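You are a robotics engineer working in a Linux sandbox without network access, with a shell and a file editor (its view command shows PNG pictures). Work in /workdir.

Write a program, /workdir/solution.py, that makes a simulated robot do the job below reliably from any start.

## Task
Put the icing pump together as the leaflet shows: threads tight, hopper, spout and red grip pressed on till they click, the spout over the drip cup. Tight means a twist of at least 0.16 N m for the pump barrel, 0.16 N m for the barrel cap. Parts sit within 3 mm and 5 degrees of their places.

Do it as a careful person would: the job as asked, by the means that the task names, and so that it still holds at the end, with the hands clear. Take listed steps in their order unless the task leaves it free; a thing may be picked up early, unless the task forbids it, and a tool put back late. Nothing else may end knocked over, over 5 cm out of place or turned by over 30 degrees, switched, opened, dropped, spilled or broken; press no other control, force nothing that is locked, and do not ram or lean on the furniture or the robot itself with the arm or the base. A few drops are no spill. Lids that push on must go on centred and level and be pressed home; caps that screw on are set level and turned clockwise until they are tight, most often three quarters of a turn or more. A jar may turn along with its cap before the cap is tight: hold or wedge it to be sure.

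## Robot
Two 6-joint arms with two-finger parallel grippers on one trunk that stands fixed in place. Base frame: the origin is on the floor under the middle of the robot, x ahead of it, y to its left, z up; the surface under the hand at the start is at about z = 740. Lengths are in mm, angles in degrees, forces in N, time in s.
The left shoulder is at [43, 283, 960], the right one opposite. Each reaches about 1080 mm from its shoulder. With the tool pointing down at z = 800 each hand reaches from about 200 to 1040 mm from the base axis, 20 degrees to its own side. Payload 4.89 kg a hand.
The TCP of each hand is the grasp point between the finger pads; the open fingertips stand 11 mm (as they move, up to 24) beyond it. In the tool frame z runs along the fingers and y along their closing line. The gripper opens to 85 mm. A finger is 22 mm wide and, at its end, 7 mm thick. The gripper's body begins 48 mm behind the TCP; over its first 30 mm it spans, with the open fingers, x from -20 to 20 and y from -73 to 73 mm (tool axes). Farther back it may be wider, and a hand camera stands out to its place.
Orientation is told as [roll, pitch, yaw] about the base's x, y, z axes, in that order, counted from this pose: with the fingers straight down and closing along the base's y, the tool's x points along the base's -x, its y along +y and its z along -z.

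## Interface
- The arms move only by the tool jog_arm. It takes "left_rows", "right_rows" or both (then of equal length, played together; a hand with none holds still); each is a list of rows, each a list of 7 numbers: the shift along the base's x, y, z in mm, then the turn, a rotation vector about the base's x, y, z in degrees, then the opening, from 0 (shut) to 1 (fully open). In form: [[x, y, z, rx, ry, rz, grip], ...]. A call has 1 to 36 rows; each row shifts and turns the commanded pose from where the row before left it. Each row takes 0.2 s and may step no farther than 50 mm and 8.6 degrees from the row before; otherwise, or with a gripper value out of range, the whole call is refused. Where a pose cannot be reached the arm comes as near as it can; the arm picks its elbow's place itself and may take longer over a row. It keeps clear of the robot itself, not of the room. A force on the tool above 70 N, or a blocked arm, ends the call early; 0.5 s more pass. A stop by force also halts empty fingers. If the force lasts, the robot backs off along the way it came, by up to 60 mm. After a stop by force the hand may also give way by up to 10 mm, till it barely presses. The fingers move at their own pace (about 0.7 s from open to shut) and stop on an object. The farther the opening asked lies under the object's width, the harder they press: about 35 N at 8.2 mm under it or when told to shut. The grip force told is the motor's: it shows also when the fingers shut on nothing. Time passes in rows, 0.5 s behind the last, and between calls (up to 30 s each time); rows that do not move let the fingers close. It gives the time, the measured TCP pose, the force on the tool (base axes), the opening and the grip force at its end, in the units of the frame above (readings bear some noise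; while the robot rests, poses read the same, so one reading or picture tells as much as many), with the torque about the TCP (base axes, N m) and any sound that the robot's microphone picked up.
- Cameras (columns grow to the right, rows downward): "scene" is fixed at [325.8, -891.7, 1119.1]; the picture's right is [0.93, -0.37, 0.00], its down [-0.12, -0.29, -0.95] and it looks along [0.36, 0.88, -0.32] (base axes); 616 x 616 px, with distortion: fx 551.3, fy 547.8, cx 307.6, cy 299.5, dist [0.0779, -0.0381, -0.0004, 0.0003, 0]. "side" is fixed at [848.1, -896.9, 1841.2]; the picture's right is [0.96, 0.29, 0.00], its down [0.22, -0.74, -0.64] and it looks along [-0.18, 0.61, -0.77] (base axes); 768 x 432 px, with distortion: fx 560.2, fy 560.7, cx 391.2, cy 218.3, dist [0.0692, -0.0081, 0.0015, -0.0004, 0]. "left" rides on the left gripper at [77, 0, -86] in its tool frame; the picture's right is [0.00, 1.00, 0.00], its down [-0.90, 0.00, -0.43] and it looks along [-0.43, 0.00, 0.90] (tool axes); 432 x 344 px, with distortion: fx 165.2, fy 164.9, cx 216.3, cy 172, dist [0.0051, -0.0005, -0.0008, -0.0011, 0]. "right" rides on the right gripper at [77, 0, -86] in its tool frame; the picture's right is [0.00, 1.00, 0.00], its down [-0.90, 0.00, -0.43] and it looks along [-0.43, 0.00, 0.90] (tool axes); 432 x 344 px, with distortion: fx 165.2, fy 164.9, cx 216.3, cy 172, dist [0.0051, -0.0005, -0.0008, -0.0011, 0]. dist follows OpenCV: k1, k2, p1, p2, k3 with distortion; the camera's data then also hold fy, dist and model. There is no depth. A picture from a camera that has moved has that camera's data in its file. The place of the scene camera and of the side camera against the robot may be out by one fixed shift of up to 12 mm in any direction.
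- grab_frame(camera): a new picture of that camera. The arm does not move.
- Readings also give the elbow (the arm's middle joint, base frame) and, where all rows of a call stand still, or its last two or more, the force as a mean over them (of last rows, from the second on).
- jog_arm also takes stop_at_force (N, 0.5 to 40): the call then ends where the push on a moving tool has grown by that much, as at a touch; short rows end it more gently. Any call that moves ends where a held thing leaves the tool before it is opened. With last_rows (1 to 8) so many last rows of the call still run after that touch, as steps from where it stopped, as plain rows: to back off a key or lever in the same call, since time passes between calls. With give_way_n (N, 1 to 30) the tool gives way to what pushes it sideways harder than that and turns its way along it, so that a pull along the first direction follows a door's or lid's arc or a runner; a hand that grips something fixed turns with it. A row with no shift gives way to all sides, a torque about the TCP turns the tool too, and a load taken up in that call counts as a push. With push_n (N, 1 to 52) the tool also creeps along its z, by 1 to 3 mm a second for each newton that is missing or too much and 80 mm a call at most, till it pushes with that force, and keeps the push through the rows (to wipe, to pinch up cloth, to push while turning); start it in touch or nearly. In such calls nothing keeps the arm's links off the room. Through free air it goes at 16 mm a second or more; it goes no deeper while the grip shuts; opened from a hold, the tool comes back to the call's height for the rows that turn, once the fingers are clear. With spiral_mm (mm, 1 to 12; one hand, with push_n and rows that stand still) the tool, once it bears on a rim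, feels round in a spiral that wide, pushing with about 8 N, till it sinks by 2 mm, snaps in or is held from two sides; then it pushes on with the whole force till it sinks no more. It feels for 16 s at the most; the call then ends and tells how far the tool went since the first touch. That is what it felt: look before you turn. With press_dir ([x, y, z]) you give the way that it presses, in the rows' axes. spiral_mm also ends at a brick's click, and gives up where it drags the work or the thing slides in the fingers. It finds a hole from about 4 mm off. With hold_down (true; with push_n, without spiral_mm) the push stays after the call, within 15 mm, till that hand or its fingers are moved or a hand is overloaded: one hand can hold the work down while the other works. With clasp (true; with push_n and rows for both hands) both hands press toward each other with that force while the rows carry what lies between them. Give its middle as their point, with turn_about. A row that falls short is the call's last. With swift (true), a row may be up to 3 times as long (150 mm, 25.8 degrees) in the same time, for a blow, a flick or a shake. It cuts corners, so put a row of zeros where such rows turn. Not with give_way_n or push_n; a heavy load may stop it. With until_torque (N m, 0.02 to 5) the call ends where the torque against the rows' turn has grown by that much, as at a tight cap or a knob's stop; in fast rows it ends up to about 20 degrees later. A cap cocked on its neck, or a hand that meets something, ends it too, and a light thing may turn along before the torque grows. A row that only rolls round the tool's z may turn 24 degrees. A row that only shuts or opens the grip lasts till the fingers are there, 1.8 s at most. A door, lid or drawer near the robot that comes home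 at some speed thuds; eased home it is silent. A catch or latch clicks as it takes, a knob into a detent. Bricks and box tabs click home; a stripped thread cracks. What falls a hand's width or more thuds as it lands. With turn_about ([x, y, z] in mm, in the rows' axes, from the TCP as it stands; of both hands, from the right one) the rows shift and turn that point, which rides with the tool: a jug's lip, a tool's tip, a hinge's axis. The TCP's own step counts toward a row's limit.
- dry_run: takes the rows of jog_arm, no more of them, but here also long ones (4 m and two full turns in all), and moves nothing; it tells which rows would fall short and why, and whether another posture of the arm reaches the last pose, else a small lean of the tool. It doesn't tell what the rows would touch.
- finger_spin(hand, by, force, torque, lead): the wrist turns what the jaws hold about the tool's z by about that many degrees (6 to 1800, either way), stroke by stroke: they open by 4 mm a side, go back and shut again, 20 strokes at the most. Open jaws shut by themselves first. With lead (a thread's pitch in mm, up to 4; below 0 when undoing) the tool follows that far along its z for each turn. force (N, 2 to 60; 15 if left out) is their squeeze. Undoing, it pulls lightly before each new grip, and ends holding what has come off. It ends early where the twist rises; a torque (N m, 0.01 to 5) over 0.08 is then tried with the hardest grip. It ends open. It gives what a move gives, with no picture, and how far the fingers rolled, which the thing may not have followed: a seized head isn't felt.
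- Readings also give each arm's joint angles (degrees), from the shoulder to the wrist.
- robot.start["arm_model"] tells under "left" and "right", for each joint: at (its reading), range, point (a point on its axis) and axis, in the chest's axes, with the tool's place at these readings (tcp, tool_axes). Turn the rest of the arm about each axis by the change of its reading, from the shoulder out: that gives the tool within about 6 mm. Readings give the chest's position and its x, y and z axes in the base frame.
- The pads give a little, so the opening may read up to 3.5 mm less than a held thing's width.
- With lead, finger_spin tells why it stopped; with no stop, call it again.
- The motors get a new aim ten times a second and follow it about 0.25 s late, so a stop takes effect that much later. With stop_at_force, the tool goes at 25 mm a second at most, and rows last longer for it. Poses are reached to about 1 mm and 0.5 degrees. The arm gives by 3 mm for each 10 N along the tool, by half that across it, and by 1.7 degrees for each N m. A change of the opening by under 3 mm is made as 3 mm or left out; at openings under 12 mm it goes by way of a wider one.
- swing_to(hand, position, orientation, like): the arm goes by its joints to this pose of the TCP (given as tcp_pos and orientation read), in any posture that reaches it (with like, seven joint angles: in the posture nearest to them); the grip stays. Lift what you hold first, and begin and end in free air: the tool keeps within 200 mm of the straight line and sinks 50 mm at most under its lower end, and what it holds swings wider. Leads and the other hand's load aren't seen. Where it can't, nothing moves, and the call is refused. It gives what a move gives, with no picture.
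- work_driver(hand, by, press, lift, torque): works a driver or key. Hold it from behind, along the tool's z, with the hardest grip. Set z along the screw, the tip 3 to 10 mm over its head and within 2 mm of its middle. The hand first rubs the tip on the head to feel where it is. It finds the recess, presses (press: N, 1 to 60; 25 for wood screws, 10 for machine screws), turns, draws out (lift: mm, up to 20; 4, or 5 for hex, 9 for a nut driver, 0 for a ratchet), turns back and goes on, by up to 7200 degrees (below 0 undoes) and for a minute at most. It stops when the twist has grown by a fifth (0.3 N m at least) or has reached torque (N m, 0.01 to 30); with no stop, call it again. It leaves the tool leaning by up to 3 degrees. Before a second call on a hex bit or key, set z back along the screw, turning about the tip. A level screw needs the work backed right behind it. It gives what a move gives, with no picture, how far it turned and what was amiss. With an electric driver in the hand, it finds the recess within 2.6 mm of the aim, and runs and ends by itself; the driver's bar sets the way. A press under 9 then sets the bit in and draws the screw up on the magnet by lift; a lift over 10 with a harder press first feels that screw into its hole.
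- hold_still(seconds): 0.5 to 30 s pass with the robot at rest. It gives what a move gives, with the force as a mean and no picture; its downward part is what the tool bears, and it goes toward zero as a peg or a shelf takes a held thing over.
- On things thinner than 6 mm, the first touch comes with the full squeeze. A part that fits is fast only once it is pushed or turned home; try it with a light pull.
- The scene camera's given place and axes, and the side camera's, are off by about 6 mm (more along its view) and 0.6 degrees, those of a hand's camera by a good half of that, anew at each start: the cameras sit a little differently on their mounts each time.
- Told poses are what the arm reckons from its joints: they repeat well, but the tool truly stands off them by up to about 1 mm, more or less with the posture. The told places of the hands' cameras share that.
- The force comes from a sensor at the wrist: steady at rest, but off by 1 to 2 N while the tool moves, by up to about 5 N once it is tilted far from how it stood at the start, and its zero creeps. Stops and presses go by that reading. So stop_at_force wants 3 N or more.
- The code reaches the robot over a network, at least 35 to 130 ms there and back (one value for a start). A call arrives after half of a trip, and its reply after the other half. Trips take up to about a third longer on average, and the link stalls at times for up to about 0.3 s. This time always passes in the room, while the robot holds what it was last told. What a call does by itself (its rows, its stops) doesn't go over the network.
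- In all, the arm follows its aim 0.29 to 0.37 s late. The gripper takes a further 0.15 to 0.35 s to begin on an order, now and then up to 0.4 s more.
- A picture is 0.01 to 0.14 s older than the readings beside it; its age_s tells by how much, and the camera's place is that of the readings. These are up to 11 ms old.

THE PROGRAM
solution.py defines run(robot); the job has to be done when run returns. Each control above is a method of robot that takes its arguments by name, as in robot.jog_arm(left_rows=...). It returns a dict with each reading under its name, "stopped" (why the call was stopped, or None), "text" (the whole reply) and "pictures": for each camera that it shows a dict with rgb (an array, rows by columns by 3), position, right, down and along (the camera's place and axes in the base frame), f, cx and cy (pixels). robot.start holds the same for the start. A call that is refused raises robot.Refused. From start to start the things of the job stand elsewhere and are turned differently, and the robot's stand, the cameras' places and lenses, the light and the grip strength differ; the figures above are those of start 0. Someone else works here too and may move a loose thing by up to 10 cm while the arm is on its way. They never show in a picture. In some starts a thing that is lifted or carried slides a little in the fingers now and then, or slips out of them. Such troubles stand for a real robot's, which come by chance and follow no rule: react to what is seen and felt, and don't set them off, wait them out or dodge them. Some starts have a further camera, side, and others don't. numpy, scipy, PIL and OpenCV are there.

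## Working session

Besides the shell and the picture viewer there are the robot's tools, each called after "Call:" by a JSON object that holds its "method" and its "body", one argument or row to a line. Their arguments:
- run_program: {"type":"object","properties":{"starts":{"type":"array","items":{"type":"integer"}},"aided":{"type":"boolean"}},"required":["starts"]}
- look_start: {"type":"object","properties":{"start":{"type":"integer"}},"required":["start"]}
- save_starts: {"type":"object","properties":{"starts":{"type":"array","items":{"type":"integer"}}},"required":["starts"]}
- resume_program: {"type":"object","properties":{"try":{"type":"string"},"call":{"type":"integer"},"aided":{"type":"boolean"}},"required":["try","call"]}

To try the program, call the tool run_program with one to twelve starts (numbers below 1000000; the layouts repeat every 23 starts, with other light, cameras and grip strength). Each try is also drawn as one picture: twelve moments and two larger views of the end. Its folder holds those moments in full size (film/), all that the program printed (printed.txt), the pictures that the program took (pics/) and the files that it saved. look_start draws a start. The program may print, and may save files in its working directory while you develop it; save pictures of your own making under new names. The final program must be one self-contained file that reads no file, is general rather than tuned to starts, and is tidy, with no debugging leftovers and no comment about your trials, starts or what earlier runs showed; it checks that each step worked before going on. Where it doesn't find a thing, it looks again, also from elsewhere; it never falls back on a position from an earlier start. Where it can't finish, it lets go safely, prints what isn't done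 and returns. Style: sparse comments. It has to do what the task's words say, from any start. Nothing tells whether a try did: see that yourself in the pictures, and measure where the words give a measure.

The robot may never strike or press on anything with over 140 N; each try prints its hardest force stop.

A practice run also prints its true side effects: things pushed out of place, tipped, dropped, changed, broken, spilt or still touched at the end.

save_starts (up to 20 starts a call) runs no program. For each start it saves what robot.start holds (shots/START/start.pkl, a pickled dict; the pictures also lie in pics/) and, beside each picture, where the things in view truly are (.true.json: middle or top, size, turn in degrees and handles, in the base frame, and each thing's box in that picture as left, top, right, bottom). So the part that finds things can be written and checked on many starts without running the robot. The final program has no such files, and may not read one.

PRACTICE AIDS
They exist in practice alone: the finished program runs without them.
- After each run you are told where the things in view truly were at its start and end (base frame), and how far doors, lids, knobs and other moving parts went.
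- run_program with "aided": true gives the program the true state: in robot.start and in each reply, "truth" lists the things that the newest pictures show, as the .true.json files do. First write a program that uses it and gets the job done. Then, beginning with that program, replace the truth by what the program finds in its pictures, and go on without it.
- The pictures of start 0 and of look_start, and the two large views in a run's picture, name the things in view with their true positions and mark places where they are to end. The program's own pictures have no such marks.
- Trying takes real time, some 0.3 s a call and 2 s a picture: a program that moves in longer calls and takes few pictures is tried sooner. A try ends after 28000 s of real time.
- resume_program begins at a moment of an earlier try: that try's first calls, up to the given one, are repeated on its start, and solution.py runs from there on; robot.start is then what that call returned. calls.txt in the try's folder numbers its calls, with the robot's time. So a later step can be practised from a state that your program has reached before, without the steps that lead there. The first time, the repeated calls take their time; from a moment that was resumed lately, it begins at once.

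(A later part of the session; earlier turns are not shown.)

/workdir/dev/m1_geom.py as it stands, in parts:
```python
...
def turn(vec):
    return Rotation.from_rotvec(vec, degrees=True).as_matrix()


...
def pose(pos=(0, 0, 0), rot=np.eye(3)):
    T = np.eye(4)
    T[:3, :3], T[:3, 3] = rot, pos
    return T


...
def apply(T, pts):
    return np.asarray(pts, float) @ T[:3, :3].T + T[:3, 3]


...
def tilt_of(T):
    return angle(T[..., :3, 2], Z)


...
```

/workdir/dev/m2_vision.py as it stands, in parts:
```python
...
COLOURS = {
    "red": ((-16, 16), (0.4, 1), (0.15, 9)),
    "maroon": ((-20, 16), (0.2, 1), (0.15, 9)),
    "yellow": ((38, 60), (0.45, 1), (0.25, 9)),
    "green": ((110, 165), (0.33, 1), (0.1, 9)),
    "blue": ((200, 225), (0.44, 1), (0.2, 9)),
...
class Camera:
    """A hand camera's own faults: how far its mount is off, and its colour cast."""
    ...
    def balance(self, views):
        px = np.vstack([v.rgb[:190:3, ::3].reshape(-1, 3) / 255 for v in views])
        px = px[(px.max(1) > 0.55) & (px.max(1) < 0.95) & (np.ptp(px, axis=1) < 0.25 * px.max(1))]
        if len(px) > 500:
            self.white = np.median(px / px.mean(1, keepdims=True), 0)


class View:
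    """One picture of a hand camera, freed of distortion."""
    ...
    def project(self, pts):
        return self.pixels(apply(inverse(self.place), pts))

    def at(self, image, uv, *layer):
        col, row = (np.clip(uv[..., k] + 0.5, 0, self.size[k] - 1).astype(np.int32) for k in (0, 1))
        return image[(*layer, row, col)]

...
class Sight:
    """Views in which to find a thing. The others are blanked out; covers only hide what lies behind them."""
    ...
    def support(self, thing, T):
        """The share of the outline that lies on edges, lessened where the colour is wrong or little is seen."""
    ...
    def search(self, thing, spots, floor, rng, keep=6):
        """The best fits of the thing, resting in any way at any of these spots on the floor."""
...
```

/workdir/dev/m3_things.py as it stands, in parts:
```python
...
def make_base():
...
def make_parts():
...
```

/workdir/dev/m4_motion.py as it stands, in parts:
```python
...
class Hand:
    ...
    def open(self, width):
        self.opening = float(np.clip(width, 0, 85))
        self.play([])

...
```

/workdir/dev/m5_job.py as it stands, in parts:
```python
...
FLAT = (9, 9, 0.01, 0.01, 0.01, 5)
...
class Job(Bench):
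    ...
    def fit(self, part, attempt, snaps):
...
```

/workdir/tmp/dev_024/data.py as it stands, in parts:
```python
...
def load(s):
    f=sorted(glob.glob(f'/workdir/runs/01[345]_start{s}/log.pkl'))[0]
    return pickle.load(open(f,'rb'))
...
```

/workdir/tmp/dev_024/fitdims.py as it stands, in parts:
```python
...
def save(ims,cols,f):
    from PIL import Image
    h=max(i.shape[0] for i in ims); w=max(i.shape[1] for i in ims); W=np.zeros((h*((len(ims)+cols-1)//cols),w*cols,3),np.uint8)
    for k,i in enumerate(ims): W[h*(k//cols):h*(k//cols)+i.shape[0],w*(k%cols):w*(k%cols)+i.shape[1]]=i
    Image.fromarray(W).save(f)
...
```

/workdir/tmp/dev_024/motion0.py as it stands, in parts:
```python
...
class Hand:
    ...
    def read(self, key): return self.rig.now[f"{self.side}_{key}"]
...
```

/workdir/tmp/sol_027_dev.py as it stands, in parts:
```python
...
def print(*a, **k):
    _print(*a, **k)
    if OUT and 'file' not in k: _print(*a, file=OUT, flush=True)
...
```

```bash
cd /workdir; ls runs/028_start418 | head; ls runs/028_start418/pics | wc -l; ls runs/028_start418/pics | sed -n 1,400p | grep png | tr '\n' ' '; echo; sed -n 1,175p runs/028_start418/calls.txt | cut -c1-170 | tail -90; cat dev/tail.py; cat dev/lib.py
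```

```text
calls.txt
film
film.png
pics
printed.txt
solution.py
852
000_left.png 000_right.png 000_scene.png 000_side.png 004_right.png 006_right.png 009_right.png 011_right.png 014_right.png 016_right.png 019_right.png 021_right.png 026_left.png 028_left.png 031_left.png 033_left.png 036_left.png 038_left.png 041_left.png 043_left.png 046_left.png 048_left.png 051_left.png 054_left.png 056_left.png 059_left.png 061_left.png 064_left.png 069_right.png 071_right.png 074_right.png 077_right.png 079_right.png 082_right.png 084_right.png 086_right.png 089_right.png 091_right.png 093_right.png 097_right.png 104_right.png 111_right.png 114_right.png 116_right.png 120_right.png 128_right.png 134_right.png 137_right.png 139_right.png 143_right.png 149_right.png 166_right.png 168_right.png 170_right.png 174_right.png 180_right.png 187_right.png 190_right.png 192_right.png 194_right.png 196_right.png 199_right.png 201_right.png 203_right.png 205_right.png 207_right.png 209_right.png 211_right.png 214_right.png 216_right.png 218_right.png 220_right.png 222_right.png 224_right.png 226_right.png 228_right.png 231_right.png 234_left.png 236_left.png 238_left.png 240_left.png 242_left.png 244_left.png 247_left.png 249_left.png 251_left.png 253_left.png 255_left.png 257_left.png 260_left.png 262_left.png 264_left.png 266_left.png 268_left.png 270_left.png 272_left.png 275_left.png 279_right.png 281_right.png 283_right.png 285_right.png 287_right.png 290_right.png 292_right.png 294_right.png 296_right.png 298_right.png 300_right.png 302_right.png 304_right.png 306_right.png 308_right.png 310_right.png 313_right.png 316_left.png 318_left.png 320_left.png 322_left.png 324_left.png 326_left.png 328_left.png 330_left.png 333_left.png 335_left.png 337_left.png 339_left.png 341_left.png 343_left.png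 345_left.png 348_left.png 350_left.png 352_left.png 354_left.png 356_left.png 358_left.png 360_left.png 362_left.png 365_right.png 368_right.png 370_right.png 373_right.png 375_right.png 377_right.png 379_right.png 381_right.png 383_right.png 385_right.png 387_right.png 390_right.png 392_right.png 394_right.png 396_right.png 398_right.png 400_right.png 402_right.png 404_right.png 406_right.png 409_left.png 411_left.png 413_left.png 416_left.png 418_left.png 420_left.png 422_left.png 424_left.png 426_left.png 428_left.png 430_left.png 432_left.png 434_left.png 436_left.png 439_left.png 441_left.png 443_left.png 445_left.png 447_left.png 449_left.png 451_left.png 453_left.png 456_left.png 461_right.png 463_right.png 465_right.png 467_right.png 469_right.png 471_right.png 473_right.png 475_right.png 477_right.png 479_right.png 481_right.png 483_right.png 485_right.png 487_right.png 489_right.png 492_right.png 494_right.png 497_left.png 499_left.png 501_left.png 
86 219.9 s jog_arm
87 222.8 s jog_arm
88 222.9 s grab_frame
89 227.7 s jog_arm
90 227.8 s grab_frame
91 232.8 s jog_arm
92 232.8 s grab_frame
93 236.1 s jog_arm
94 243.9 s jog_arm
95 243.9 s grab_frame
96 246.6 s jog_arm
97 248.9 s jog_arm
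98 250.2 s jog_arm
99 251.8 s jog_arm
100 260.3 s jog_arm
101 262.4 s jog_arm
102 262.5 s grab_frame
103 265.4 s jog_arm
104 266.7 s jog_arm
105 268.7 s jog_arm
106 270.0 s jog_arm
107 273.2 s jog_arm
108 273.3 s grab_frame
109 278.2 s jog_arm
110 278.3 s grab_frame
111 283.1 s jog_arm
112 283.2 s grab_frame
113 286.0 s jog_arm
114 293.4 s jog_arm
115 293.4 s grab_frame
116 296.1 s jog_arm
117 298.2 s jog_arm
118 299.7 s jog_arm
119 301.3 s jog_arm
120 308.6 s jog_arm
121 308.7 s grab_frame
122 310.4 s jog_arm
123 312.4 s jog_arm
124 313.7 s jog_arm
125 315.7 s jog_arm
126 317.2 s jog_arm
127 318.2 s jog_arm
128 321.1 s jog_arm
129 387.8 s finger_spin
130 414.9 s finger_spin
131 416.4 s jog_arm
132 418.3 s jog_arm
133 420.0 s jog_arm
134 423.8 s jog_arm
135 423.8 s grab_frame
136 428.8 s jog_arm
137 428.9 s grab_frame
138 433.1 s jog_arm
139 433.1 s grab_frame
140 437.0 s jog_arm
141 439.7 s jog_arm
142 439.8 s grab_frame
143 442.4 s jog_arm
144 444.6 s jog_arm
145 446.1 s jog_arm
146 447.6 s jog_arm
147 455.3 s jog_arm
148 455.3 s grab_frame
149 457.0 s jog_arm
150 464.9 s jog_arm
151 466.5 s jog_arm
152 467.8 s jog_arm
153 469.8 s jog_arm
154 469.9 s grab_frame
155 471.5 s jog_arm
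156 474.0 s jog_arm
157 474.1 s grab_frame
158 479.1 s jog_arm
159 479.2 s grab_frame
160 483.4 s jog_arm
161 483.4 s grab_frame
162 485.2 s jog_arm
163 485.3 s grab_frame
164 489.5 s jog_arm
165 489.5 s grab_frame
166 494.5 s jog_arm
167 494.6 s grab_frame
168 496.3 s jog_arm
169 496.4 s grab_frame
170 501.4 s jog_arm
171 501.5 s grab_frame
172 505.7 s jog_arm
173 505.7 s grab_frame
174 509.9 s jog_arm
175 510.0 s grab_frame


import pickle, time, traceback
np.set_printoptions(precision=2, suppress=True, linewidth=250)
TN = {'barrel': 'pump barrel', 'cap': 'barrel cap', 'collar': 'stroke collar', 'grip': 'plunger grip', 'ring': 'gasket ring', 'cup': 'drip cup', 'lid': 'hopper lid', 'base': 'pump base', 'leaflet': 'pump leaflet'}
OUT = open('dbg.txt', 'w') if 'lib_mode' not in globals() else None
DEV = dict(job=None, rng=None, truth={}, calls=0, log=[], pics=0)
_print = print
def print(*a, **k):
    _print(*a, **k)
    if OUT and 'file' not in k: _print(*a, file=OUT, flush=True)
def fmt(a):
    if isinstance(a, (float, np.floating)): return '%.2f' % a
    if isinstance(a, (list, tuple)): return '[' + ' '.join(fmt(b) for b in a) + ']'
    return str(a)
def dbg(tag, *a):
    a = list(a); job = DEV['job']
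    if len(a) > 1 and isinstance(a[0], Thing):
        th, T = a[:2]; c = apply(T, [0, -32.5, 39.5] if th.name == 'spout' else th.shape.centre)
        s = '%s %s t%.0f' % (th.name, c.round(1), tilt_of(T)); t = DEV['truth'].get(TN.get(th.name, th.name))
        if t: s += ' {err %s %.0f}' % ((c - t['centre']).round(1), tilt_of(T) - t['tilt'])
        DEV['log'].append(dict(kind='est', tag=tag, name=th.name, T=T, pics=DEV['pics'], truth=t))
        a[:2] = [s]
    print('  [%d p%d %.0fs]' % (DEV['calls'], DEV['pics'], job.rig.now['time_s'] if job else 0), tag, *[fmt(b) for b in a], file=OUT, flush=True)
_call = Rig.call
def call(self, control, **args):
    DEV['calls'] += 1
    r = _call(self, control, **args)
    for t in r.get('truth') or []: DEV['truth'][t['name']] = t
    if r.get('heard'): dbg('heard', r['heard'])
    if r.get('stopped') and 'changed by as much' not in r['stopped'] and control == 'jog_arm': dbg('stopped', r['stopped'][:150])
    for k in r:
        if 'out of reach' in k: dbg('REACH', k)
    return r
Rig.call = call
def view(self):
    r = self.rig.call("grab_frame", camera=self.side); p = r["pictures"][self.side]; job = DEV['job']; DEV['pics'] += 1
    pic = {k: v for k, v in p.items() if k != 'rgb'}; pic['png'] = cv2.imencode('.png', p['rgb'])[1]
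    DEV['log'].append(dict(kind='pic', n=DEV['pics'], call=DEV['calls'], side=self.side, pic=pic, tool=self.pose, width=self.width, held=self.held and self.held.name, hold=self.hold,
                           error=self.camera.error, white=self.camera.white, poses={t.name: t.pose for t in job.things()}, fitted=[t.name for t in job.fitted], truth=r.get('truth')))
    return View(p, self.camera, self.width, [apply(self.hold, self.held.shape.hull)] if self.held else [])
Hand.view = view
DROPS = {}
_go = Hand.go
def go(self, B, step=25, path=None):
    rng = DEV['rng']
    if self.held and path and DROPS.get(self.held.name, 0) > 0 and rng.random() < 0.8:
        DROPS[self.held.name] -= 1; k = int(rng.integers(0, max(1, min(len(path) - 3, 22)))); path = path[:k + 4]
        rows = [[*(b[:3, 3] - a[:3, 3]), *turn_of(b[:3, :3] @ a[:3, :3].T), self.opening / 85 if i < k else min(1, (self.gripped + 8) / 85)] for i, (a, b) in enumerate(zip([self.aim] + path, path))]
        self.opening = min(85, self.gripped + 8); self.rig.call('jog_arm', **{self.side + '_rows': np.array(rows).tolist()}); self.aim = self.pose
        dbg('DROP', self.held, self.pose @ self.hold, k)
        self.held.pose, name, self.held = self.pose @ self.hold, self.held.name, None
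        raise Trouble(f"the {name} was dropped for the test")
    return _go(self, B, step, path)
Hand.go = go
NEEDS = {'piston': 'barrel', 'cap': 'piston', 'collar': 'cap', 'grip': 'cap', 'ring': 'inlet valve', 'hopper': 'ring', 'lid': 'hopper'}
def stress(self):
    failed = []
    if self.persist("looking round", lambda attempt: self.survey((-30 * attempt, 25 * attempt)), 3):
        for name in SEATS:
            part, snaps = self.parts[name], self.rig.snaps
            dbg("=====", part.name)
            if name in ('piston', 'cap', 'collar', 'grip', 'lid') and NEEDS[name] in failed or not self.persist(name, lambda attempt: self.fit(part, attempt, snaps), 4): failed.append(name)
    for hand in self.hands: self.persist("clearing the hands", lambda _: self.park(hand), 2)
    return failed
def run(robot):
    DEV['rng'] = np.random.default_rng(int(abs(sum(robot.start['left_tcp_pos'])) * 10))
    if STRESS: DROPS.update({n: 1 for n in SEATS}); Job.assemble = stress
    job = DEV['job'] = Job(robot)
    try:
        todo = job.assemble()
        print("Not done: " + ", ".join(todo) if todo else "The pump is assembled.", 'cpu %.0f' % time.process_time())
    except Exception:
        print(traceback.format_exc())
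    pickle.dump(dict(log=DEV['log'], start={k: v for k, v in robot.start.items() if k != 'pictures'}), open('log.pkl', 'wb'))
import sys, time, pickle, os
sys.path.insert(0,'/workdir/dev')
from data import *
lib_mode=STRESS=0
for f in ('m1_geom','m2_vision','m3_things','m4_motion','m5_job','tail'): exec(compile(open(f'/workdir/dev/{f}.py').read(),f,'exec'))
from PIL import Image
NAMES={'barrel':'pump barrel','cap':'barrel cap','collar':'stroke collar','grip':'plunger grip','ring':'gasket ring','cup':'drip cup','lid':'hopper lid','base':'pump base','leaflet':'pump leaflet'}
def tname(n): return NAMES.get(n,n)
def views_of(d):
    cams={s:Camera() for s in('left','right')}; V=[]
    for l in d['log']:
        v=View(l['pic'],cams[l['side']],l['width']); v.tag,v.side=l['tag'],l['side']; V.append(v)
    for s in cams: cams[s].balance([v for v in V if v.side==s and v.tag=='survey'])
    return cams,V
def draw(v,items,scale=2,box=None,free=None):
    im=np.uint8(cv2.resize(np.float32(v.rgb)/255,None,fx=scale,fy=scale,interpolation=cv2.INTER_CUBIC).clip(0,1)*255)
    if free is not None: im[cv2.resize(np.uint8(free),None,fx=scale,fy=scale,interpolation=cv2.INTER_NEAREST)==0,2]=120
    for sh,T in items:
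        e=apply(inverse(T),v.eye); pts,_=sh.outline(e,norm(e-sh.centre)/165/scale*3); uv=v.project(apply(T,pts))
        for a,b in (uv+0.5)*scale-0.5:
            if 0<=a<im.shape[1]-1 and 0<=b<im.shape[0]-1: im[int(round(b)),int(round(a))]=(255,0,255)
    if box:
        c=np.clip(v.project(apply(items[0][1],items[0][0].centre))*scale,0,v.size*scale).astype(int); im=np.pad(im,((box,box),(box,box),(0,0)))[c[1]+box//2:c[1]+box+box//2,c[0]+box//2:c[0]+box+box//2]
    return im
def save(ims,cols,f='/workdir/tmp/m.png'):
    h=max(i.shape[0] for i in ims); w=max(i.shape[1] for i in ims); W=np.zeros((h*((len(ims)+cols-1)//cols),w*cols,3),np.uint8)
    for k,i in enumerate(ims): W[h*(k//cols):h*(k//cols)+i.shape[0],w*(k%cols):w*(k%cols)+i.shape[1]]=i
    Image.fromarray(W).save(f)
def spots_in(x0,x1,y0,y1,step=4,z=740.): return grid(np.arange(x0,x1,step),np.arange(y0,y1,step),[z])
np.set_printoptions(precision=2,suppress=True,linewidth=160)
def run_log(r): return pickle.load(open(f'/workdir/runs/{r}/log.pkl','rb'))['log']
def view_of(e):
    cam=Camera(); cam.error,cam.white=e['error'],e['white']; p=dict(e['pic']); p['rgb']=cv2.imdecode(p['png'],1)
    return View(p,cam,e['width'])
class Still:
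    class Refused(Exception): pass
    def __init__(s,start): s.start=start
def job_at(r,n):
    """the job's beliefs at picture n of a run"""
    d=pickle.load(open(f'/workdir/runs/{r}/log.pkl','rb')); pics={e['n']:e for e in d['log'] if e['kind']=='pic'}; job=DEV['job']=Job(Still(d['start'])); e=pics[n]
    for t in (job.base,job.leaflet,*job.boards,*job.parts.values()): t.pose=e['poses'].get(t.name)
    job.fitted={job.parts[k]:inverse(job.base.pose)@job.parts[k].pose for k in e['fitted']}
    for k in range(1,n+1):
        for t in pics[k]['truth'] or []: DEV['truth'][t['name']]=t
    return job,pics
```

View /workdir/runs/028_start418/film.png

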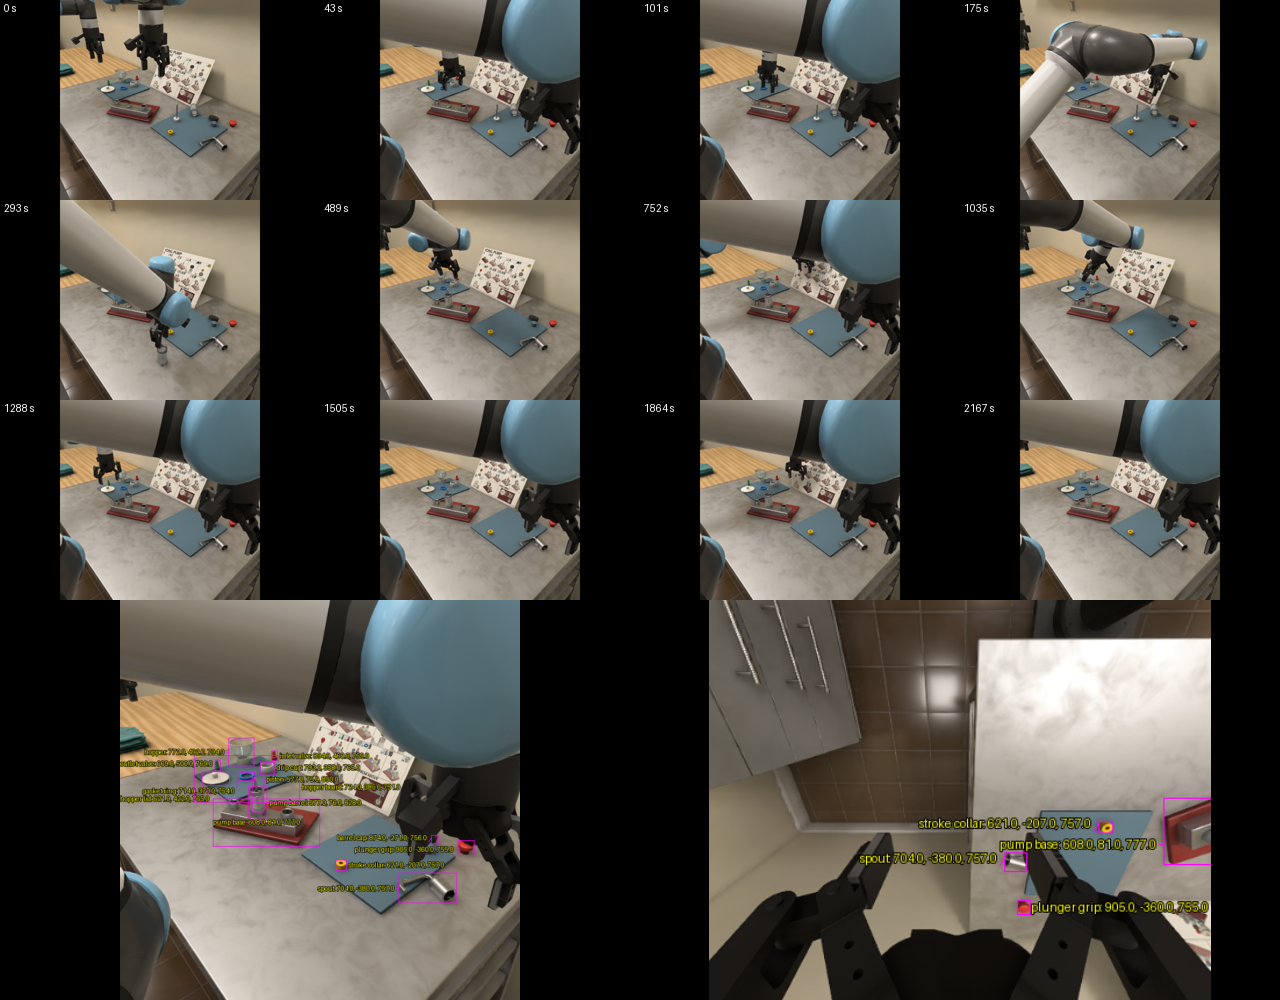

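```bash
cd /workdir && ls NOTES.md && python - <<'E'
from PIL import Image
import json
ns=['174','180','187','190','192','194','196','199','201']
W=Image.new('RGB',(432*3,344*3))
for i,n in enumerate(ns): W.paste(Image.open(f'runs/028_start418/pics/{n}_right.png'),(432*(i%3),344*(i//3)))
W.save('tmp/m.png')
print(open('runs/028_start418/pics/187_right.json').read())
E
```

```text
NOTES.md
{"position": [567.1, 151.9, 1030.2], "right": [0.9914, 0.1306, -0.003], "down": [0.1189, -0.8928, 0.4344], "along": [0.0542, -0.4311, -0.9006], "f": 165.2, "cx": 216.3, "cy": 172.0, "fy": 164.9, "dist": [0.0051, -0.0005, -0.0008, -0.0011, 0], "model": "radial", "age_s": 0.042}
```

View /workdir/tmp/m.png

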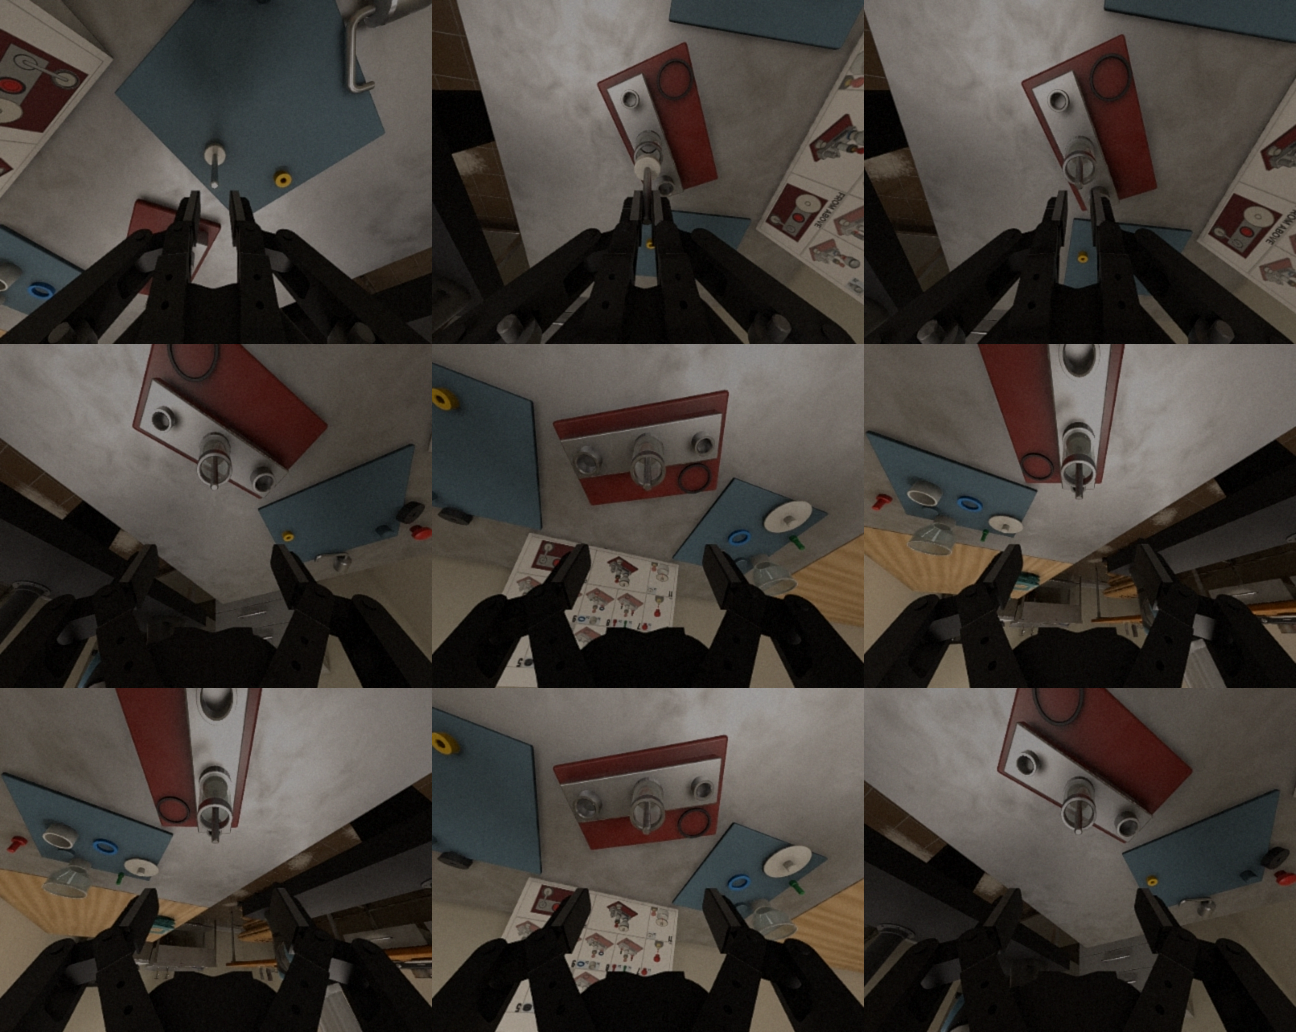

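```bash
cd /workdir; sed -n '/def sits/,/def stayed_on/p' dev/m5_job.py; ls runs | tr '\n' ' '; du -sh runs; df -h . | tail -1
cat > dev/t_418.py <<'E'
from lib import *
import json,glob
def pic(run,n):
    f=glob.glob(f'/workdir/runs/{run}/pics/{n:03d}_*.png')[0]
    p=json.load(open(f[:-4]+'.json')); p['rgb']=np.array(Image.open(f).convert('RGB')); return p
run='028_start418'; cam=Camera()
cam.balance([View(pic(run,n),cam,85) for n in (4,6,9,11,14,16,19,21)]); print('white',cam.white)
base=make_base(); parts=make_parts()
base.pose=pose([608,81,740],turn(Z*119))
V=[View(pic(run,n),cam,85) for n in (77,79,82,84,86)]
s=Sight(V); T=s.fit(base,base.pose,FLAT,(3,3),slide=12,camera=cam); base.pose=s.fit(base,T,FLAT,(3,3,2,2,1.5,1.5,1.5),slide=4,camera=cam)
print(base.pose[:3,3],s.support(base,base.pose))
b,p=parts['barrel'],parts['piston']; b.pose=base.pose@pose([10,30,50]); home=base.pose@pose([10,30,60])
for ns,w in (([187],19),([190,192,194],85),([196,199,201],85)):
    s=Sight([View(pic(run,n),cam,w) for n in ns],covers=[base,b])
    T=s.fit(p,home,(3,3,3,4,4,5) if len(ns)>1 else (0.5,0.5,3,1,1,5),(3,2,1.5,1.5),slide=3)
    p.colour='white'; a=s.support(p,T); COLOURS['any']=((-99,400),(0,1),(0,9)); p.colour='any'
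    print(ns,a,s.support(p,T),apply(T,p.shape.centre)-apply(home,p.shape.centre),tilt_of(T))
    for v,f in s.views: print('   head brightness',(v.at(v.rgb,v.project(apply(T,p.core))).max(1)/255).round(2))
E
cd dev && python t_418.py
```

```text
    def sits(self, hand, part, loosely=False):
        """Whether the part is seen in its place: from where the hand is, or else from all round."""
        seat = SEATS[part.name]
        play = (seat.rest - seat.home) / 2 * loosely
        home = part.pose = self.on_seat(part, seat.home + play)
        for again in (False, True)[loosely:]:
            sight = self.sight(self.inspect(hand, part.middle, part) if again else [hand.view()], part)
            T = sight.fit(part, home, (3, 3, 3, 4, 4, 5) if again else (0.5, 0.5, 3, 1, 1, 5), (3, 2, 1.5, 1.5), slide=3)
            off = norm(np.maximum(abs(apply(T, part.shape.centre) - part.middle) - Z * play, 0))
            lean = max(tilt_of(T), angle(T[:3, 0], home[:3, 0]) * (not part.round))
            dbg("sits", part, T, again, sight.support(part, T), (inverse(home) @ T)[:3, 3], off, lean)
            if sight.support(part, T) > (0.8 if loosely else 0.5) * part.sure and off < 2.5 and lean < 4.5:
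                return True
        return False

    def stayed_on(self, hand, part):
003_start1 004_start7 005_start22 006_start22 009_start17 009_start40 009_start45 010_start40 011_start40 011_start45 012_start40 013_start0 014_start24 014_start25 014_start26 014_start27 014_start28 014_start29 014_start30 014_start31 014_start32 014_start33 014_start34 015_start35 015_start36 015_start37 015_start38 015_start39 015_start40 015_start41 015_start42 015_start43 015_start44 015_start45 016_start0 016_start24 016_start25 017_start17 017_start26 017_start27 017_start28 017_start30 017_start32 017_start34 017_start36 017_start41 017_start43 017_start44 017_start45 018_start0 018_start24 018_start29 018_start31 018_start33 018_start35 018_start37 018_start38 018_start39 018_start41 018_start42 018_start44 019_start48 019_start49 019_start50 019_start51 019_start52 019_start53 019_start54 019_start55 019_start56 019_start57 019_start58 019_start59 020_start49 021_start49 022_start49 023_start26 023_start27 023_start28 023_start29 023_start30 023_start32 023_start33 023_start35 023_start36 024_start230 024_start231 024_start235 024_start239 024_start240 024_start242 024_start244 024_start245 024_start246 024_start249 025_start235 026_start235 027_start278 027_start279 027_start280 027_start283 027_start287 027_start293 027_start294 027_start296 027_start297 027_start298 028_start414 028_start415 028_start416 028_start417 028_start418 028_start419 028_start420 028_start421 5.7G	runs
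/dev/vda        252G  7.4G   74G  10% /
white [1.03 1.   0.97]
[608.18  81.35 740.  ] 0.6482011751598274
[187] 0.0 0.2985884005446999 [-0.77  0.09  0.89] 0.5357734140640136
   head brightness [0.26 0.31 0.31 0.27 0.26 0.22 0.26 0.25]
[190, 192, 194] 0.0 0.4038971520375271 [-0.43 -0.94 -1.44] 0.805336323298159
   head brightness [0.25 0.35 0.27 0.13 0.32 0.24 0.23 0.23]
   head brightness [0.27 0.27 0.29 0.25 0.15 0.24 0.23 0.24]
   head brightness [0.22 0.26 0.29 0.26 0.24 0.23 0.24 0.25]
[196, 199, 201] 0.0 0.4307474348457364 [-0.23 -0.82 -1.25] 0.45556759620030945
   head brightness [0.23 0.26 0.27 0.27 0.25 0.25 0.23 0.23]
   head brightness [0.3  0.32 0.3  0.27 0.18 0.26 0.23 0.27]
   head brightness [0.27 0.25 0.27 0.16 0.32 0.22 0.23 0.22]
```

Call:
{"method": "save_starts", "body": {
  "starts": [500,501,502,503,504,505,506,507,508,509,510,511,512,513,514,515,516,517,518,519]
}}

```text
shots/500: start.pkl, pics/000_scene.true.json, pics/000_right.true.json, pics/000_left.true.json, pics/000_side.true.json
shots/501: start.pkl, pics/000_scene.true.json, pics/000_right.true.json, pics/000_left.true.json, pics/000_side.true.json
shots/502: start.pkl, pics/000_scene.true.json, pics/000_right.true.json, pics/000_left.true.json, pics/000_side.true.json
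shots/503: start.pkl, pics/000_scene.true.json, pics/000_right.true.json, pics/000_left.true.json, pics/000_side.true.json
shots/504: start.pkl, pics/000_scene.true.json, pics/000_right.true.json, pics/000_left.true.json, pics/000_side.true.json
shots/505: start.pkl, pics/000_scene.true.json, pics/000_right.true.json, pics/000_left.true.json, pics/000_side.true.json
shots/506: start.pkl, pics/000_scene.true.json, pics/000_right.true.json, pics/000_left.true.json, pics/000_side.true.json
shots/507: start.pkl, pics/000_scene.true.json, pics/000_right.true.json, pics/000_left.true.json, pics/000_side.true.json
shots/508: start.pkl, pics/000_scene.true.json, pics/000_right.true.json, pics/000_left.true.json, pics/000_side.true.json
shots/509: start.pkl, pics/000_scene.true.json, pics/000_right.true.json, pics/000_left.true.json, pics/000_side.true.json
shots/510: start.pkl, pics/000_scene.true.json, pics/000_right.true.json, pics/000_left.true.json, pics/000_side.true.json
shots/511: start.pkl, pics/000_scene.true.json, pics/000_right.true.json, pics/000_left.true.json, pics/000_side.true.json
shots/512: start.pkl, pics/000_scene.true.json, pics/000_right.true.json, pics/000_left.true.json, pics/000_side.true.json
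shots/513: start.pkl, pics/000_scene.true.json, pics/000_right.true.json, pics/000_left.true.json, pics/000_side.true.json
shots/514: start.pkl, pics/000_scene.true.json, pics/000_right.true.json, pics/000_left.true.json, pics/000_side.true.json
shots/515: start.pkl, pics/000_scene.true.json, pics/000_right.true.json, pics/000_left.true.json, pics/000_side.true.json
shots/516: start.pkl, pics/000_scene.true.json, pics/000_right.true.json, pics/000_left.true.json, pics/000_side.true.json
shots/517: start.pkl, pics/000_scene.true.json, pics/000_right.true.json, pics/000_left.true.json, pics/000_side.true.json
shots/518: start.pkl, pics/000_scene.true.json, pics/000_right.true.json, pics/000_left.true.json, pics/000_side.true.json
shots/519: start.pkl, pics/000_scene.true.json, pics/000_right.true.json, pics/000_left.true.json, pics/000_side.true.json
```

```bash
cd /workdir && cat > dev/t_light.py <<'E'
import glob,os,numpy as np,cv2,re
from PIL import Image
rows=[]
for r in sorted(glob.glob('/workdir/runs/0*')):
    if not re.search(r'/0(17|18|19|23|24|27|28)_',r): continue
    for side in ('right','left'):
        fs=[f for f in sorted(glob.glob(f'{r}/pics/*_{side}.png')) if not os.path.basename(f).startswith('000')][:8]
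        if len(fs)<8: continue
        ims=[np.array(Image.open(f).convert('RGB')) for f in fs]
        px=np.vstack([cv2.blur(i,(3,3))[:190:3,::3].reshape(-1,3)/255 for i in ims]); v=px.max(1); sat=np.ptp(px,axis=1)/np.maximum(v,1e-3)
        g=px[(sat<0.25)&(v>0.15)]
        hsv=cv2.cvtColor(np.float32(px[None]),cv2.COLOR_RGB2HSV)[0]
        sl=(hsv[:,0]>185)&(hsv[:,0]<220)&(hsv[:,1]>0.15)&(hsv[:,1]<0.5)&(v>0.12)
        noise=np.median([np.median(abs(np.float32(i[:190])-cv2.medianBlur(i,3)[:190]).mean(-1)) for i in ims])
        per=[np.median(i[:190].max(-1))/255 for i in ims]
        rows.append((np.median(v[sl]),os.path.basename(r),side,np.median(g.max(1)),np.percentile(v,90),(v>0.98).mean(),((v>0.55)&(v<0.95)&(sat<0.25)).sum(),np.median(g/g.mean(1,keepdims=True),0).round(2),np.median(px[sl]/px[sl].mean(1,keepdims=True),0).round(2),noise))
rows.sort(key=lambda r:r[0])
print(len(rows))
for r in rows[:16]+rows[16:-10:6]+rows[-10:]: print('board %.2f %-13s %-5s grey %.2f p90 %.2f sat %.2f n %6d cast %s boardcol %s noise %.1f'%r)
E
python dev/t_light.py
```

```text
146
board 0.24 028_start418  right grey 0.37 p90 0.51 sat 0.00 n   3108 cast [1.05 1.   0.95] boardcol [0.88 1.04 1.08] noise 0.7
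board 0.33 019_start52   right grey 0.72 p90 0.96 sat 0.08 n  30272 cast [1.08 0.99 0.93] boardcol [0.9  1.03 1.07] noise 0.7
board 0.33 023_start36   left  grey 0.66 p90 0.91 sat 0.05 n  38904 cast [1.08 1.   0.93] boardcol [0.89 1.03 1.08] noise 0.7
board 0.34 017_start36   left  grey 0.66 p90 0.91 sat 0.05 n  38861 cast [1.08 1.   0.93] boardcol [0.89 1.03 1.08] noise 0.7
board 0.35 028_start421  left  grey 0.70 p90 0.92 sat 0.04 n  27173 cast [1.1  0.99 0.9 ] boardcol [0.76 1.01 1.23] noise 0.7
board 0.37 027_start298  left  grey 0.71 p90 0.95 sat 0.06 n  31411 cast [1.09 1.01 0.91] boardcol [0.77 1.02 1.21] noise 0.3
board 0.37 019_start56   left  grey 0.53 p90 0.74 sat 0.00 n  29342 cast [1.02 1.01 0.97] boardcol [0.86 1.04 1.1 ] noise 0.7
board 0.38 018_start38   left  grey 0.73 p90 0.98 sat 0.11 n  31153 cast [1.08 1.   0.92] boardcol [0.79 1.01 1.2 ] noise 1.0
board 0.39 017_start34   left  grey 0.56 p90 0.81 sat 0.00 n  34488 cast [1.05 1.   0.96] boardcol [0.88 1.03 1.09] noise 0.7
board 0.39 018_start39   right grey 0.67 p90 0.91 sat 0.04 n  33313 cast [1.07 1.02 0.92] boardcol [0.83 1.02 1.16] noise 1.0
board 0.40 018_start33   left  grey 0.57 p90 0.79 sat 0.00 n  36174 cast [1.03 1.02 0.96] boardcol [0.87 1.05 1.08] noise 0.7
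board 0.40 019_start50   left  grey 0.64 p90 0.87 sat 0.01 n  42872 cast [1.05 1.01 0.94] boardcol [0.88 1.04 1.07] noise 1.0
board 0.40 023_start33   left  grey 0.57 p90 0.79 sat 0.00 n  36113 cast [1.03 1.02 0.96] boardcol [0.87 1.05 1.08] noise 0.7
board 0.40 019_start50   right grey 0.70 p90 0.95 sat 0.07 n  31080 cast [1.08 1.   0.93] boardcol [0.9  1.03 1.07] noise 0.3
board 0.40 024_start230  left  grey 0.56 p90 0.81 sat 0.00 n  33261 cast [1.03 1.01 0.97] boardcol [0.87 1.04 1.1 ] noise 0.3
board 0.40 024_start235  left  grey 0.57 p90 0.82 sat 0.00 n  36193 cast [1.04 1.   0.96] boardcol [0.88 1.03 1.09] noise 0.7
board 0.40 028_start418  left  grey 0.62 p90 0.87 sat 0.01 n  40125 cast [1.06 1.01 0.94] boardcol [0.89 1.04 1.07] noise 0.3
board 0.42 018_start37   left  grey 0.65 p90 0.91 sat 0.02 n  44983 cast [1.06 1.02 0.93] boardcol [0.88 1.05 1.07] noise 0.3
board 0.43 027_start279  right grey 0.60 p90 0.83 sat 0.02 n  37706 cast [1.02 1.01 0.97] boardcol [0.86 1.04 1.1 ] noise 0.7
board 0.44 017_start43   left  grey 0.69 p90 0.96 sat 0.08 n  40091 cast [1.06 1.01 0.93] boardcol [0.89 1.04 1.07] noise 1.0
board 0.44 023_start32   right grey 0.62 p90 0.89 sat 0.03 n  30748 cast [1.07 0.99 0.94] boardcol [0.9  1.03 1.07] noise 0.7
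board 0.44 019_start56   right grey 0.58 p90 0.83 sat 0.01 n  30320 cast [1.   1.01 0.99] boardcol [0.83 1.04 1.13] noise 0.3
board 0.44 028_start419  right grey 0.64 p90 0.85 sat 0.01 n  40791 cast [1.01 1.01 0.99] boardcol [0.85 1.03 1.12] noise 0.3
board 0.45 028_start414  right grey 0.60 p90 0.87 sat 0.02 n  34777 cast [1.03 1.01 0.97] boardcol [0.87 1.04 1.09] noise 0.3
board 0.45 024_start244  right grey 0.60 p90 0.87 sat 0.01 n  37603 cast [1.02 1.01 0.98] boardcol [0.86 1.03 1.11] noise 0.7
board 0.45 023_start30   right grey 0.61 p90 0.84 sat 0.01 n  40408 cast [1.03 1.   0.98] boardcol [0.86 1.03 1.11] noise 0.3
board 0.46 019_start49   left  grey 0.66 p90 0.95 sat 0.05 n  40749 cast [1.03 1.02 0.96] boardcol [0.87 1.05 1.08] noise 0.3
board 0.46 018_start24   right grey 0.64 p90 0.92 sat 0.04 n  40168 cast [1.03 1.   0.97] boardcol [0.87 1.03 1.09] noise 0.3
board 0.46 027_start280  right grey 0.65 p90 0.91 sat 0.04 n  39867 cast [1.01 1.   0.99] boardcol [0.85 1.03 1.12] noise 0.3
board 0.47 023_start30   left  grey 0.63 p90 0.89 sat 0.03 n  36347 cast [0.99 1.01 1.01] boardcol [0.82 1.03 1.15] noise 0.3
board 0.48 018_start42   left  grey 0.64 p90 0.87 sat 0.02 n  40776 cast [1.01 1.   0.99] boardcol [0.84 1.03 1.13] noise 1.0
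board 0.49 018_start33   right grey 0.67 p90 0.96 sat 0.08 n  36968 cast [1.03 1.02 0.96] boardcol [0.88 1.05 1.08] noise 0.7
board 0.49 027_start287  right grey 0.64 p90 0.87 sat 0.03 n  39330 cast [1.01 1.   0.99] boardcol [0.85 1.02 1.13] noise 1.0
board 0.49 024_start246  right grey 0.64 p90 0.89 sat 0.05 n  36422 cast [1.01 1.   0.99] boardcol [0.85 1.02 1.13] noise 0.3
board 0.50 028_start421  right grey 0.63 p90 0.93 sat 0.06 n  36924 cast [1.01 1.02 0.98] boardcol [0.85 1.04 1.11] noise 0.7
board 0.51 019_start59   left  grey 0.67 p90 0.94 sat 0.06 n  45805 cast [1.01 1.02 0.98] boardcol [0.85 1.04 1.11] noise 0.7
board 0.51 024_start235  right grey 0.72 p90 1.00 sat 0.18 n  35307 cast [1.05 1.01 0.95] boardcol [0.89 1.03 1.08] noise 0.7
board 0.52 024_start240  right grey 0.66 p90 0.98 sat 0.11 n  38796 cast [1.02 1.01 0.98] boardcol [0.86 1.04 1.1 ] noise 0.3
board 0.52 018_start39   left  grey 0.69 p90 0.99 sat 0.11 n  44266 cast [1.02 1.02 0.97] boardcol [0.86 1.04 1.09] noise 0.7
board 0.54 024_start245  right grey 0.71 p90 0.99 sat 0.12 n  40286 cast [1.03 1.   0.99] boardcol [0.87 1.02 1.11] noise 0.3
board 0.56 024_start231  right grey 0.77 p90 1.00 sat 0.21 n  35051 cast [1.03 1.02 0.96] boardcol [0.87 1.05 1.08] noise 0.7
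board 0.57 018_start38   right grey 0.71 p90 1.00 sat 0.14 n  42601 cast [1.03 1.01 0.97] boardcol [0.88 1.04 1.08] noise 0.7
board 0.58 017_start36   right grey 0.72 p90 1.00 sat 0.15 n  42805 cast [1.02 1.01 0.98] boardcol [0.86 1.03 1.11] noise 0.8
board 0.58 023_start36   right grey 0.72 p90 1.00 sat 0.15 n  42788 cast [1.02 1.01 0.98] boardcol [0.86 1.03 1.11] noise 0.8
board 0.58 019_start55   right grey 0.66 p90 0.97 sat 0.10 n  39657 cast [1.02 1.   0.98] boardcol [0.85 1.02 1.12] noise 0.3
board 0.61 027_start279  left  grey 0.85 p90 1.00 sat 0.31 n  35813 cast [1.02 1.01 0.97] boardcol [0.88 1.04 1.07] noise 0.7
```

Call:
{"method": "save_starts", "body": {
  "starts": [520,521,522,523,524,525,526,527,528,529,530,531,532,533,534,535,536,537,538,539]
}}

```text
shots/520: start.pkl, pics/000_scene.true.json, pics/000_right.true.json, pics/000_left.true.json, pics/000_side.true.json
shots/521: start.pkl, pics/000_scene.true.json, pics/000_right.true.json, pics/000_left.true.json, pics/000_side.true.json
shots/522: start.pkl, pics/000_scene.true.json, pics/000_right.true.json, pics/000_left.true.json, pics/000_side.true.json
shots/523: start.pkl, pics/000_scene.true.json, pics/000_right.true.json, pics/000_left.true.json, pics/000_side.true.json
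shots/524: start.pkl, pics/000_scene.true.json, pics/000_right.true.json, pics/000_left.true.json, pics/000_side.true.json
shots/525: start.pkl, pics/000_scene.true.json, pics/000_right.true.json, pics/000_left.true.json, pics/000_side.true.json
shots/526: start.pkl, pics/000_scene.true.json, pics/000_right.true.json, pics/000_left.true.json, pics/000_side.true.json
shots/527: start.pkl, pics/000_scene.true.json, pics/000_right.true.json, pics/000_left.true.json, pics/000_side.true.json
shots/528: start.pkl, pics/000_scene.true.json, pics/000_right.true.json, pics/000_left.true.json, pics/000_side.true.json
shots/529: start.pkl, pics/000_scene.true.json, pics/000_right.true.json, pics/000_left.true.json, pics/000_side.true.json
shots/530: start.pkl, pics/000_scene.true.json, pics/000_right.true.json, pics/000_left.true.json, pics/000_side.true.json
shots/531: start.pkl, pics/000_scene.true.json, pics/000_right.true.json, pics/000_left.true.json, pics/000_side.true.json
shots/532: start.pkl, pics/000_scene.true.json, pics/000_right.true.json, pics/000_left.true.json, pics/000_side.true.json
shots/533: start.pkl, pics/000_scene.true.json, pics/000_right.true.json, pics/000_left.true.json, pics/000_side.true.json
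shots/534: start.pkl, pics/000_scene.true.json, pics/000_right.true.json, pics/000_left.true.json, pics/000_side.true.json
shots/535: start.pkl, pics/000_scene.true.json, pics/000_right.true.json, pics/000_left.true.json, pics/000_side.true.json
shots/536: start.pkl, pics/000_scene.true.json, pics/000_right.true.json, pics/000_left.true.json, pics/000_side.true.json
shots/537: start.pkl, pics/000_scene.true.json, pics/000_right.true.json, pics/000_left.true.json, pics/000_side.true.json
shots/538: start.pkl, pics/000_scene.true.json, pics/000_right.true.json, pics/000_left.true.json, pics/000_side.true.json
shots/539: start.pkl, pics/000_scene.true.json, pics/000_right.true.json, pics/000_left.true.json, pics/000_side.true.json
```

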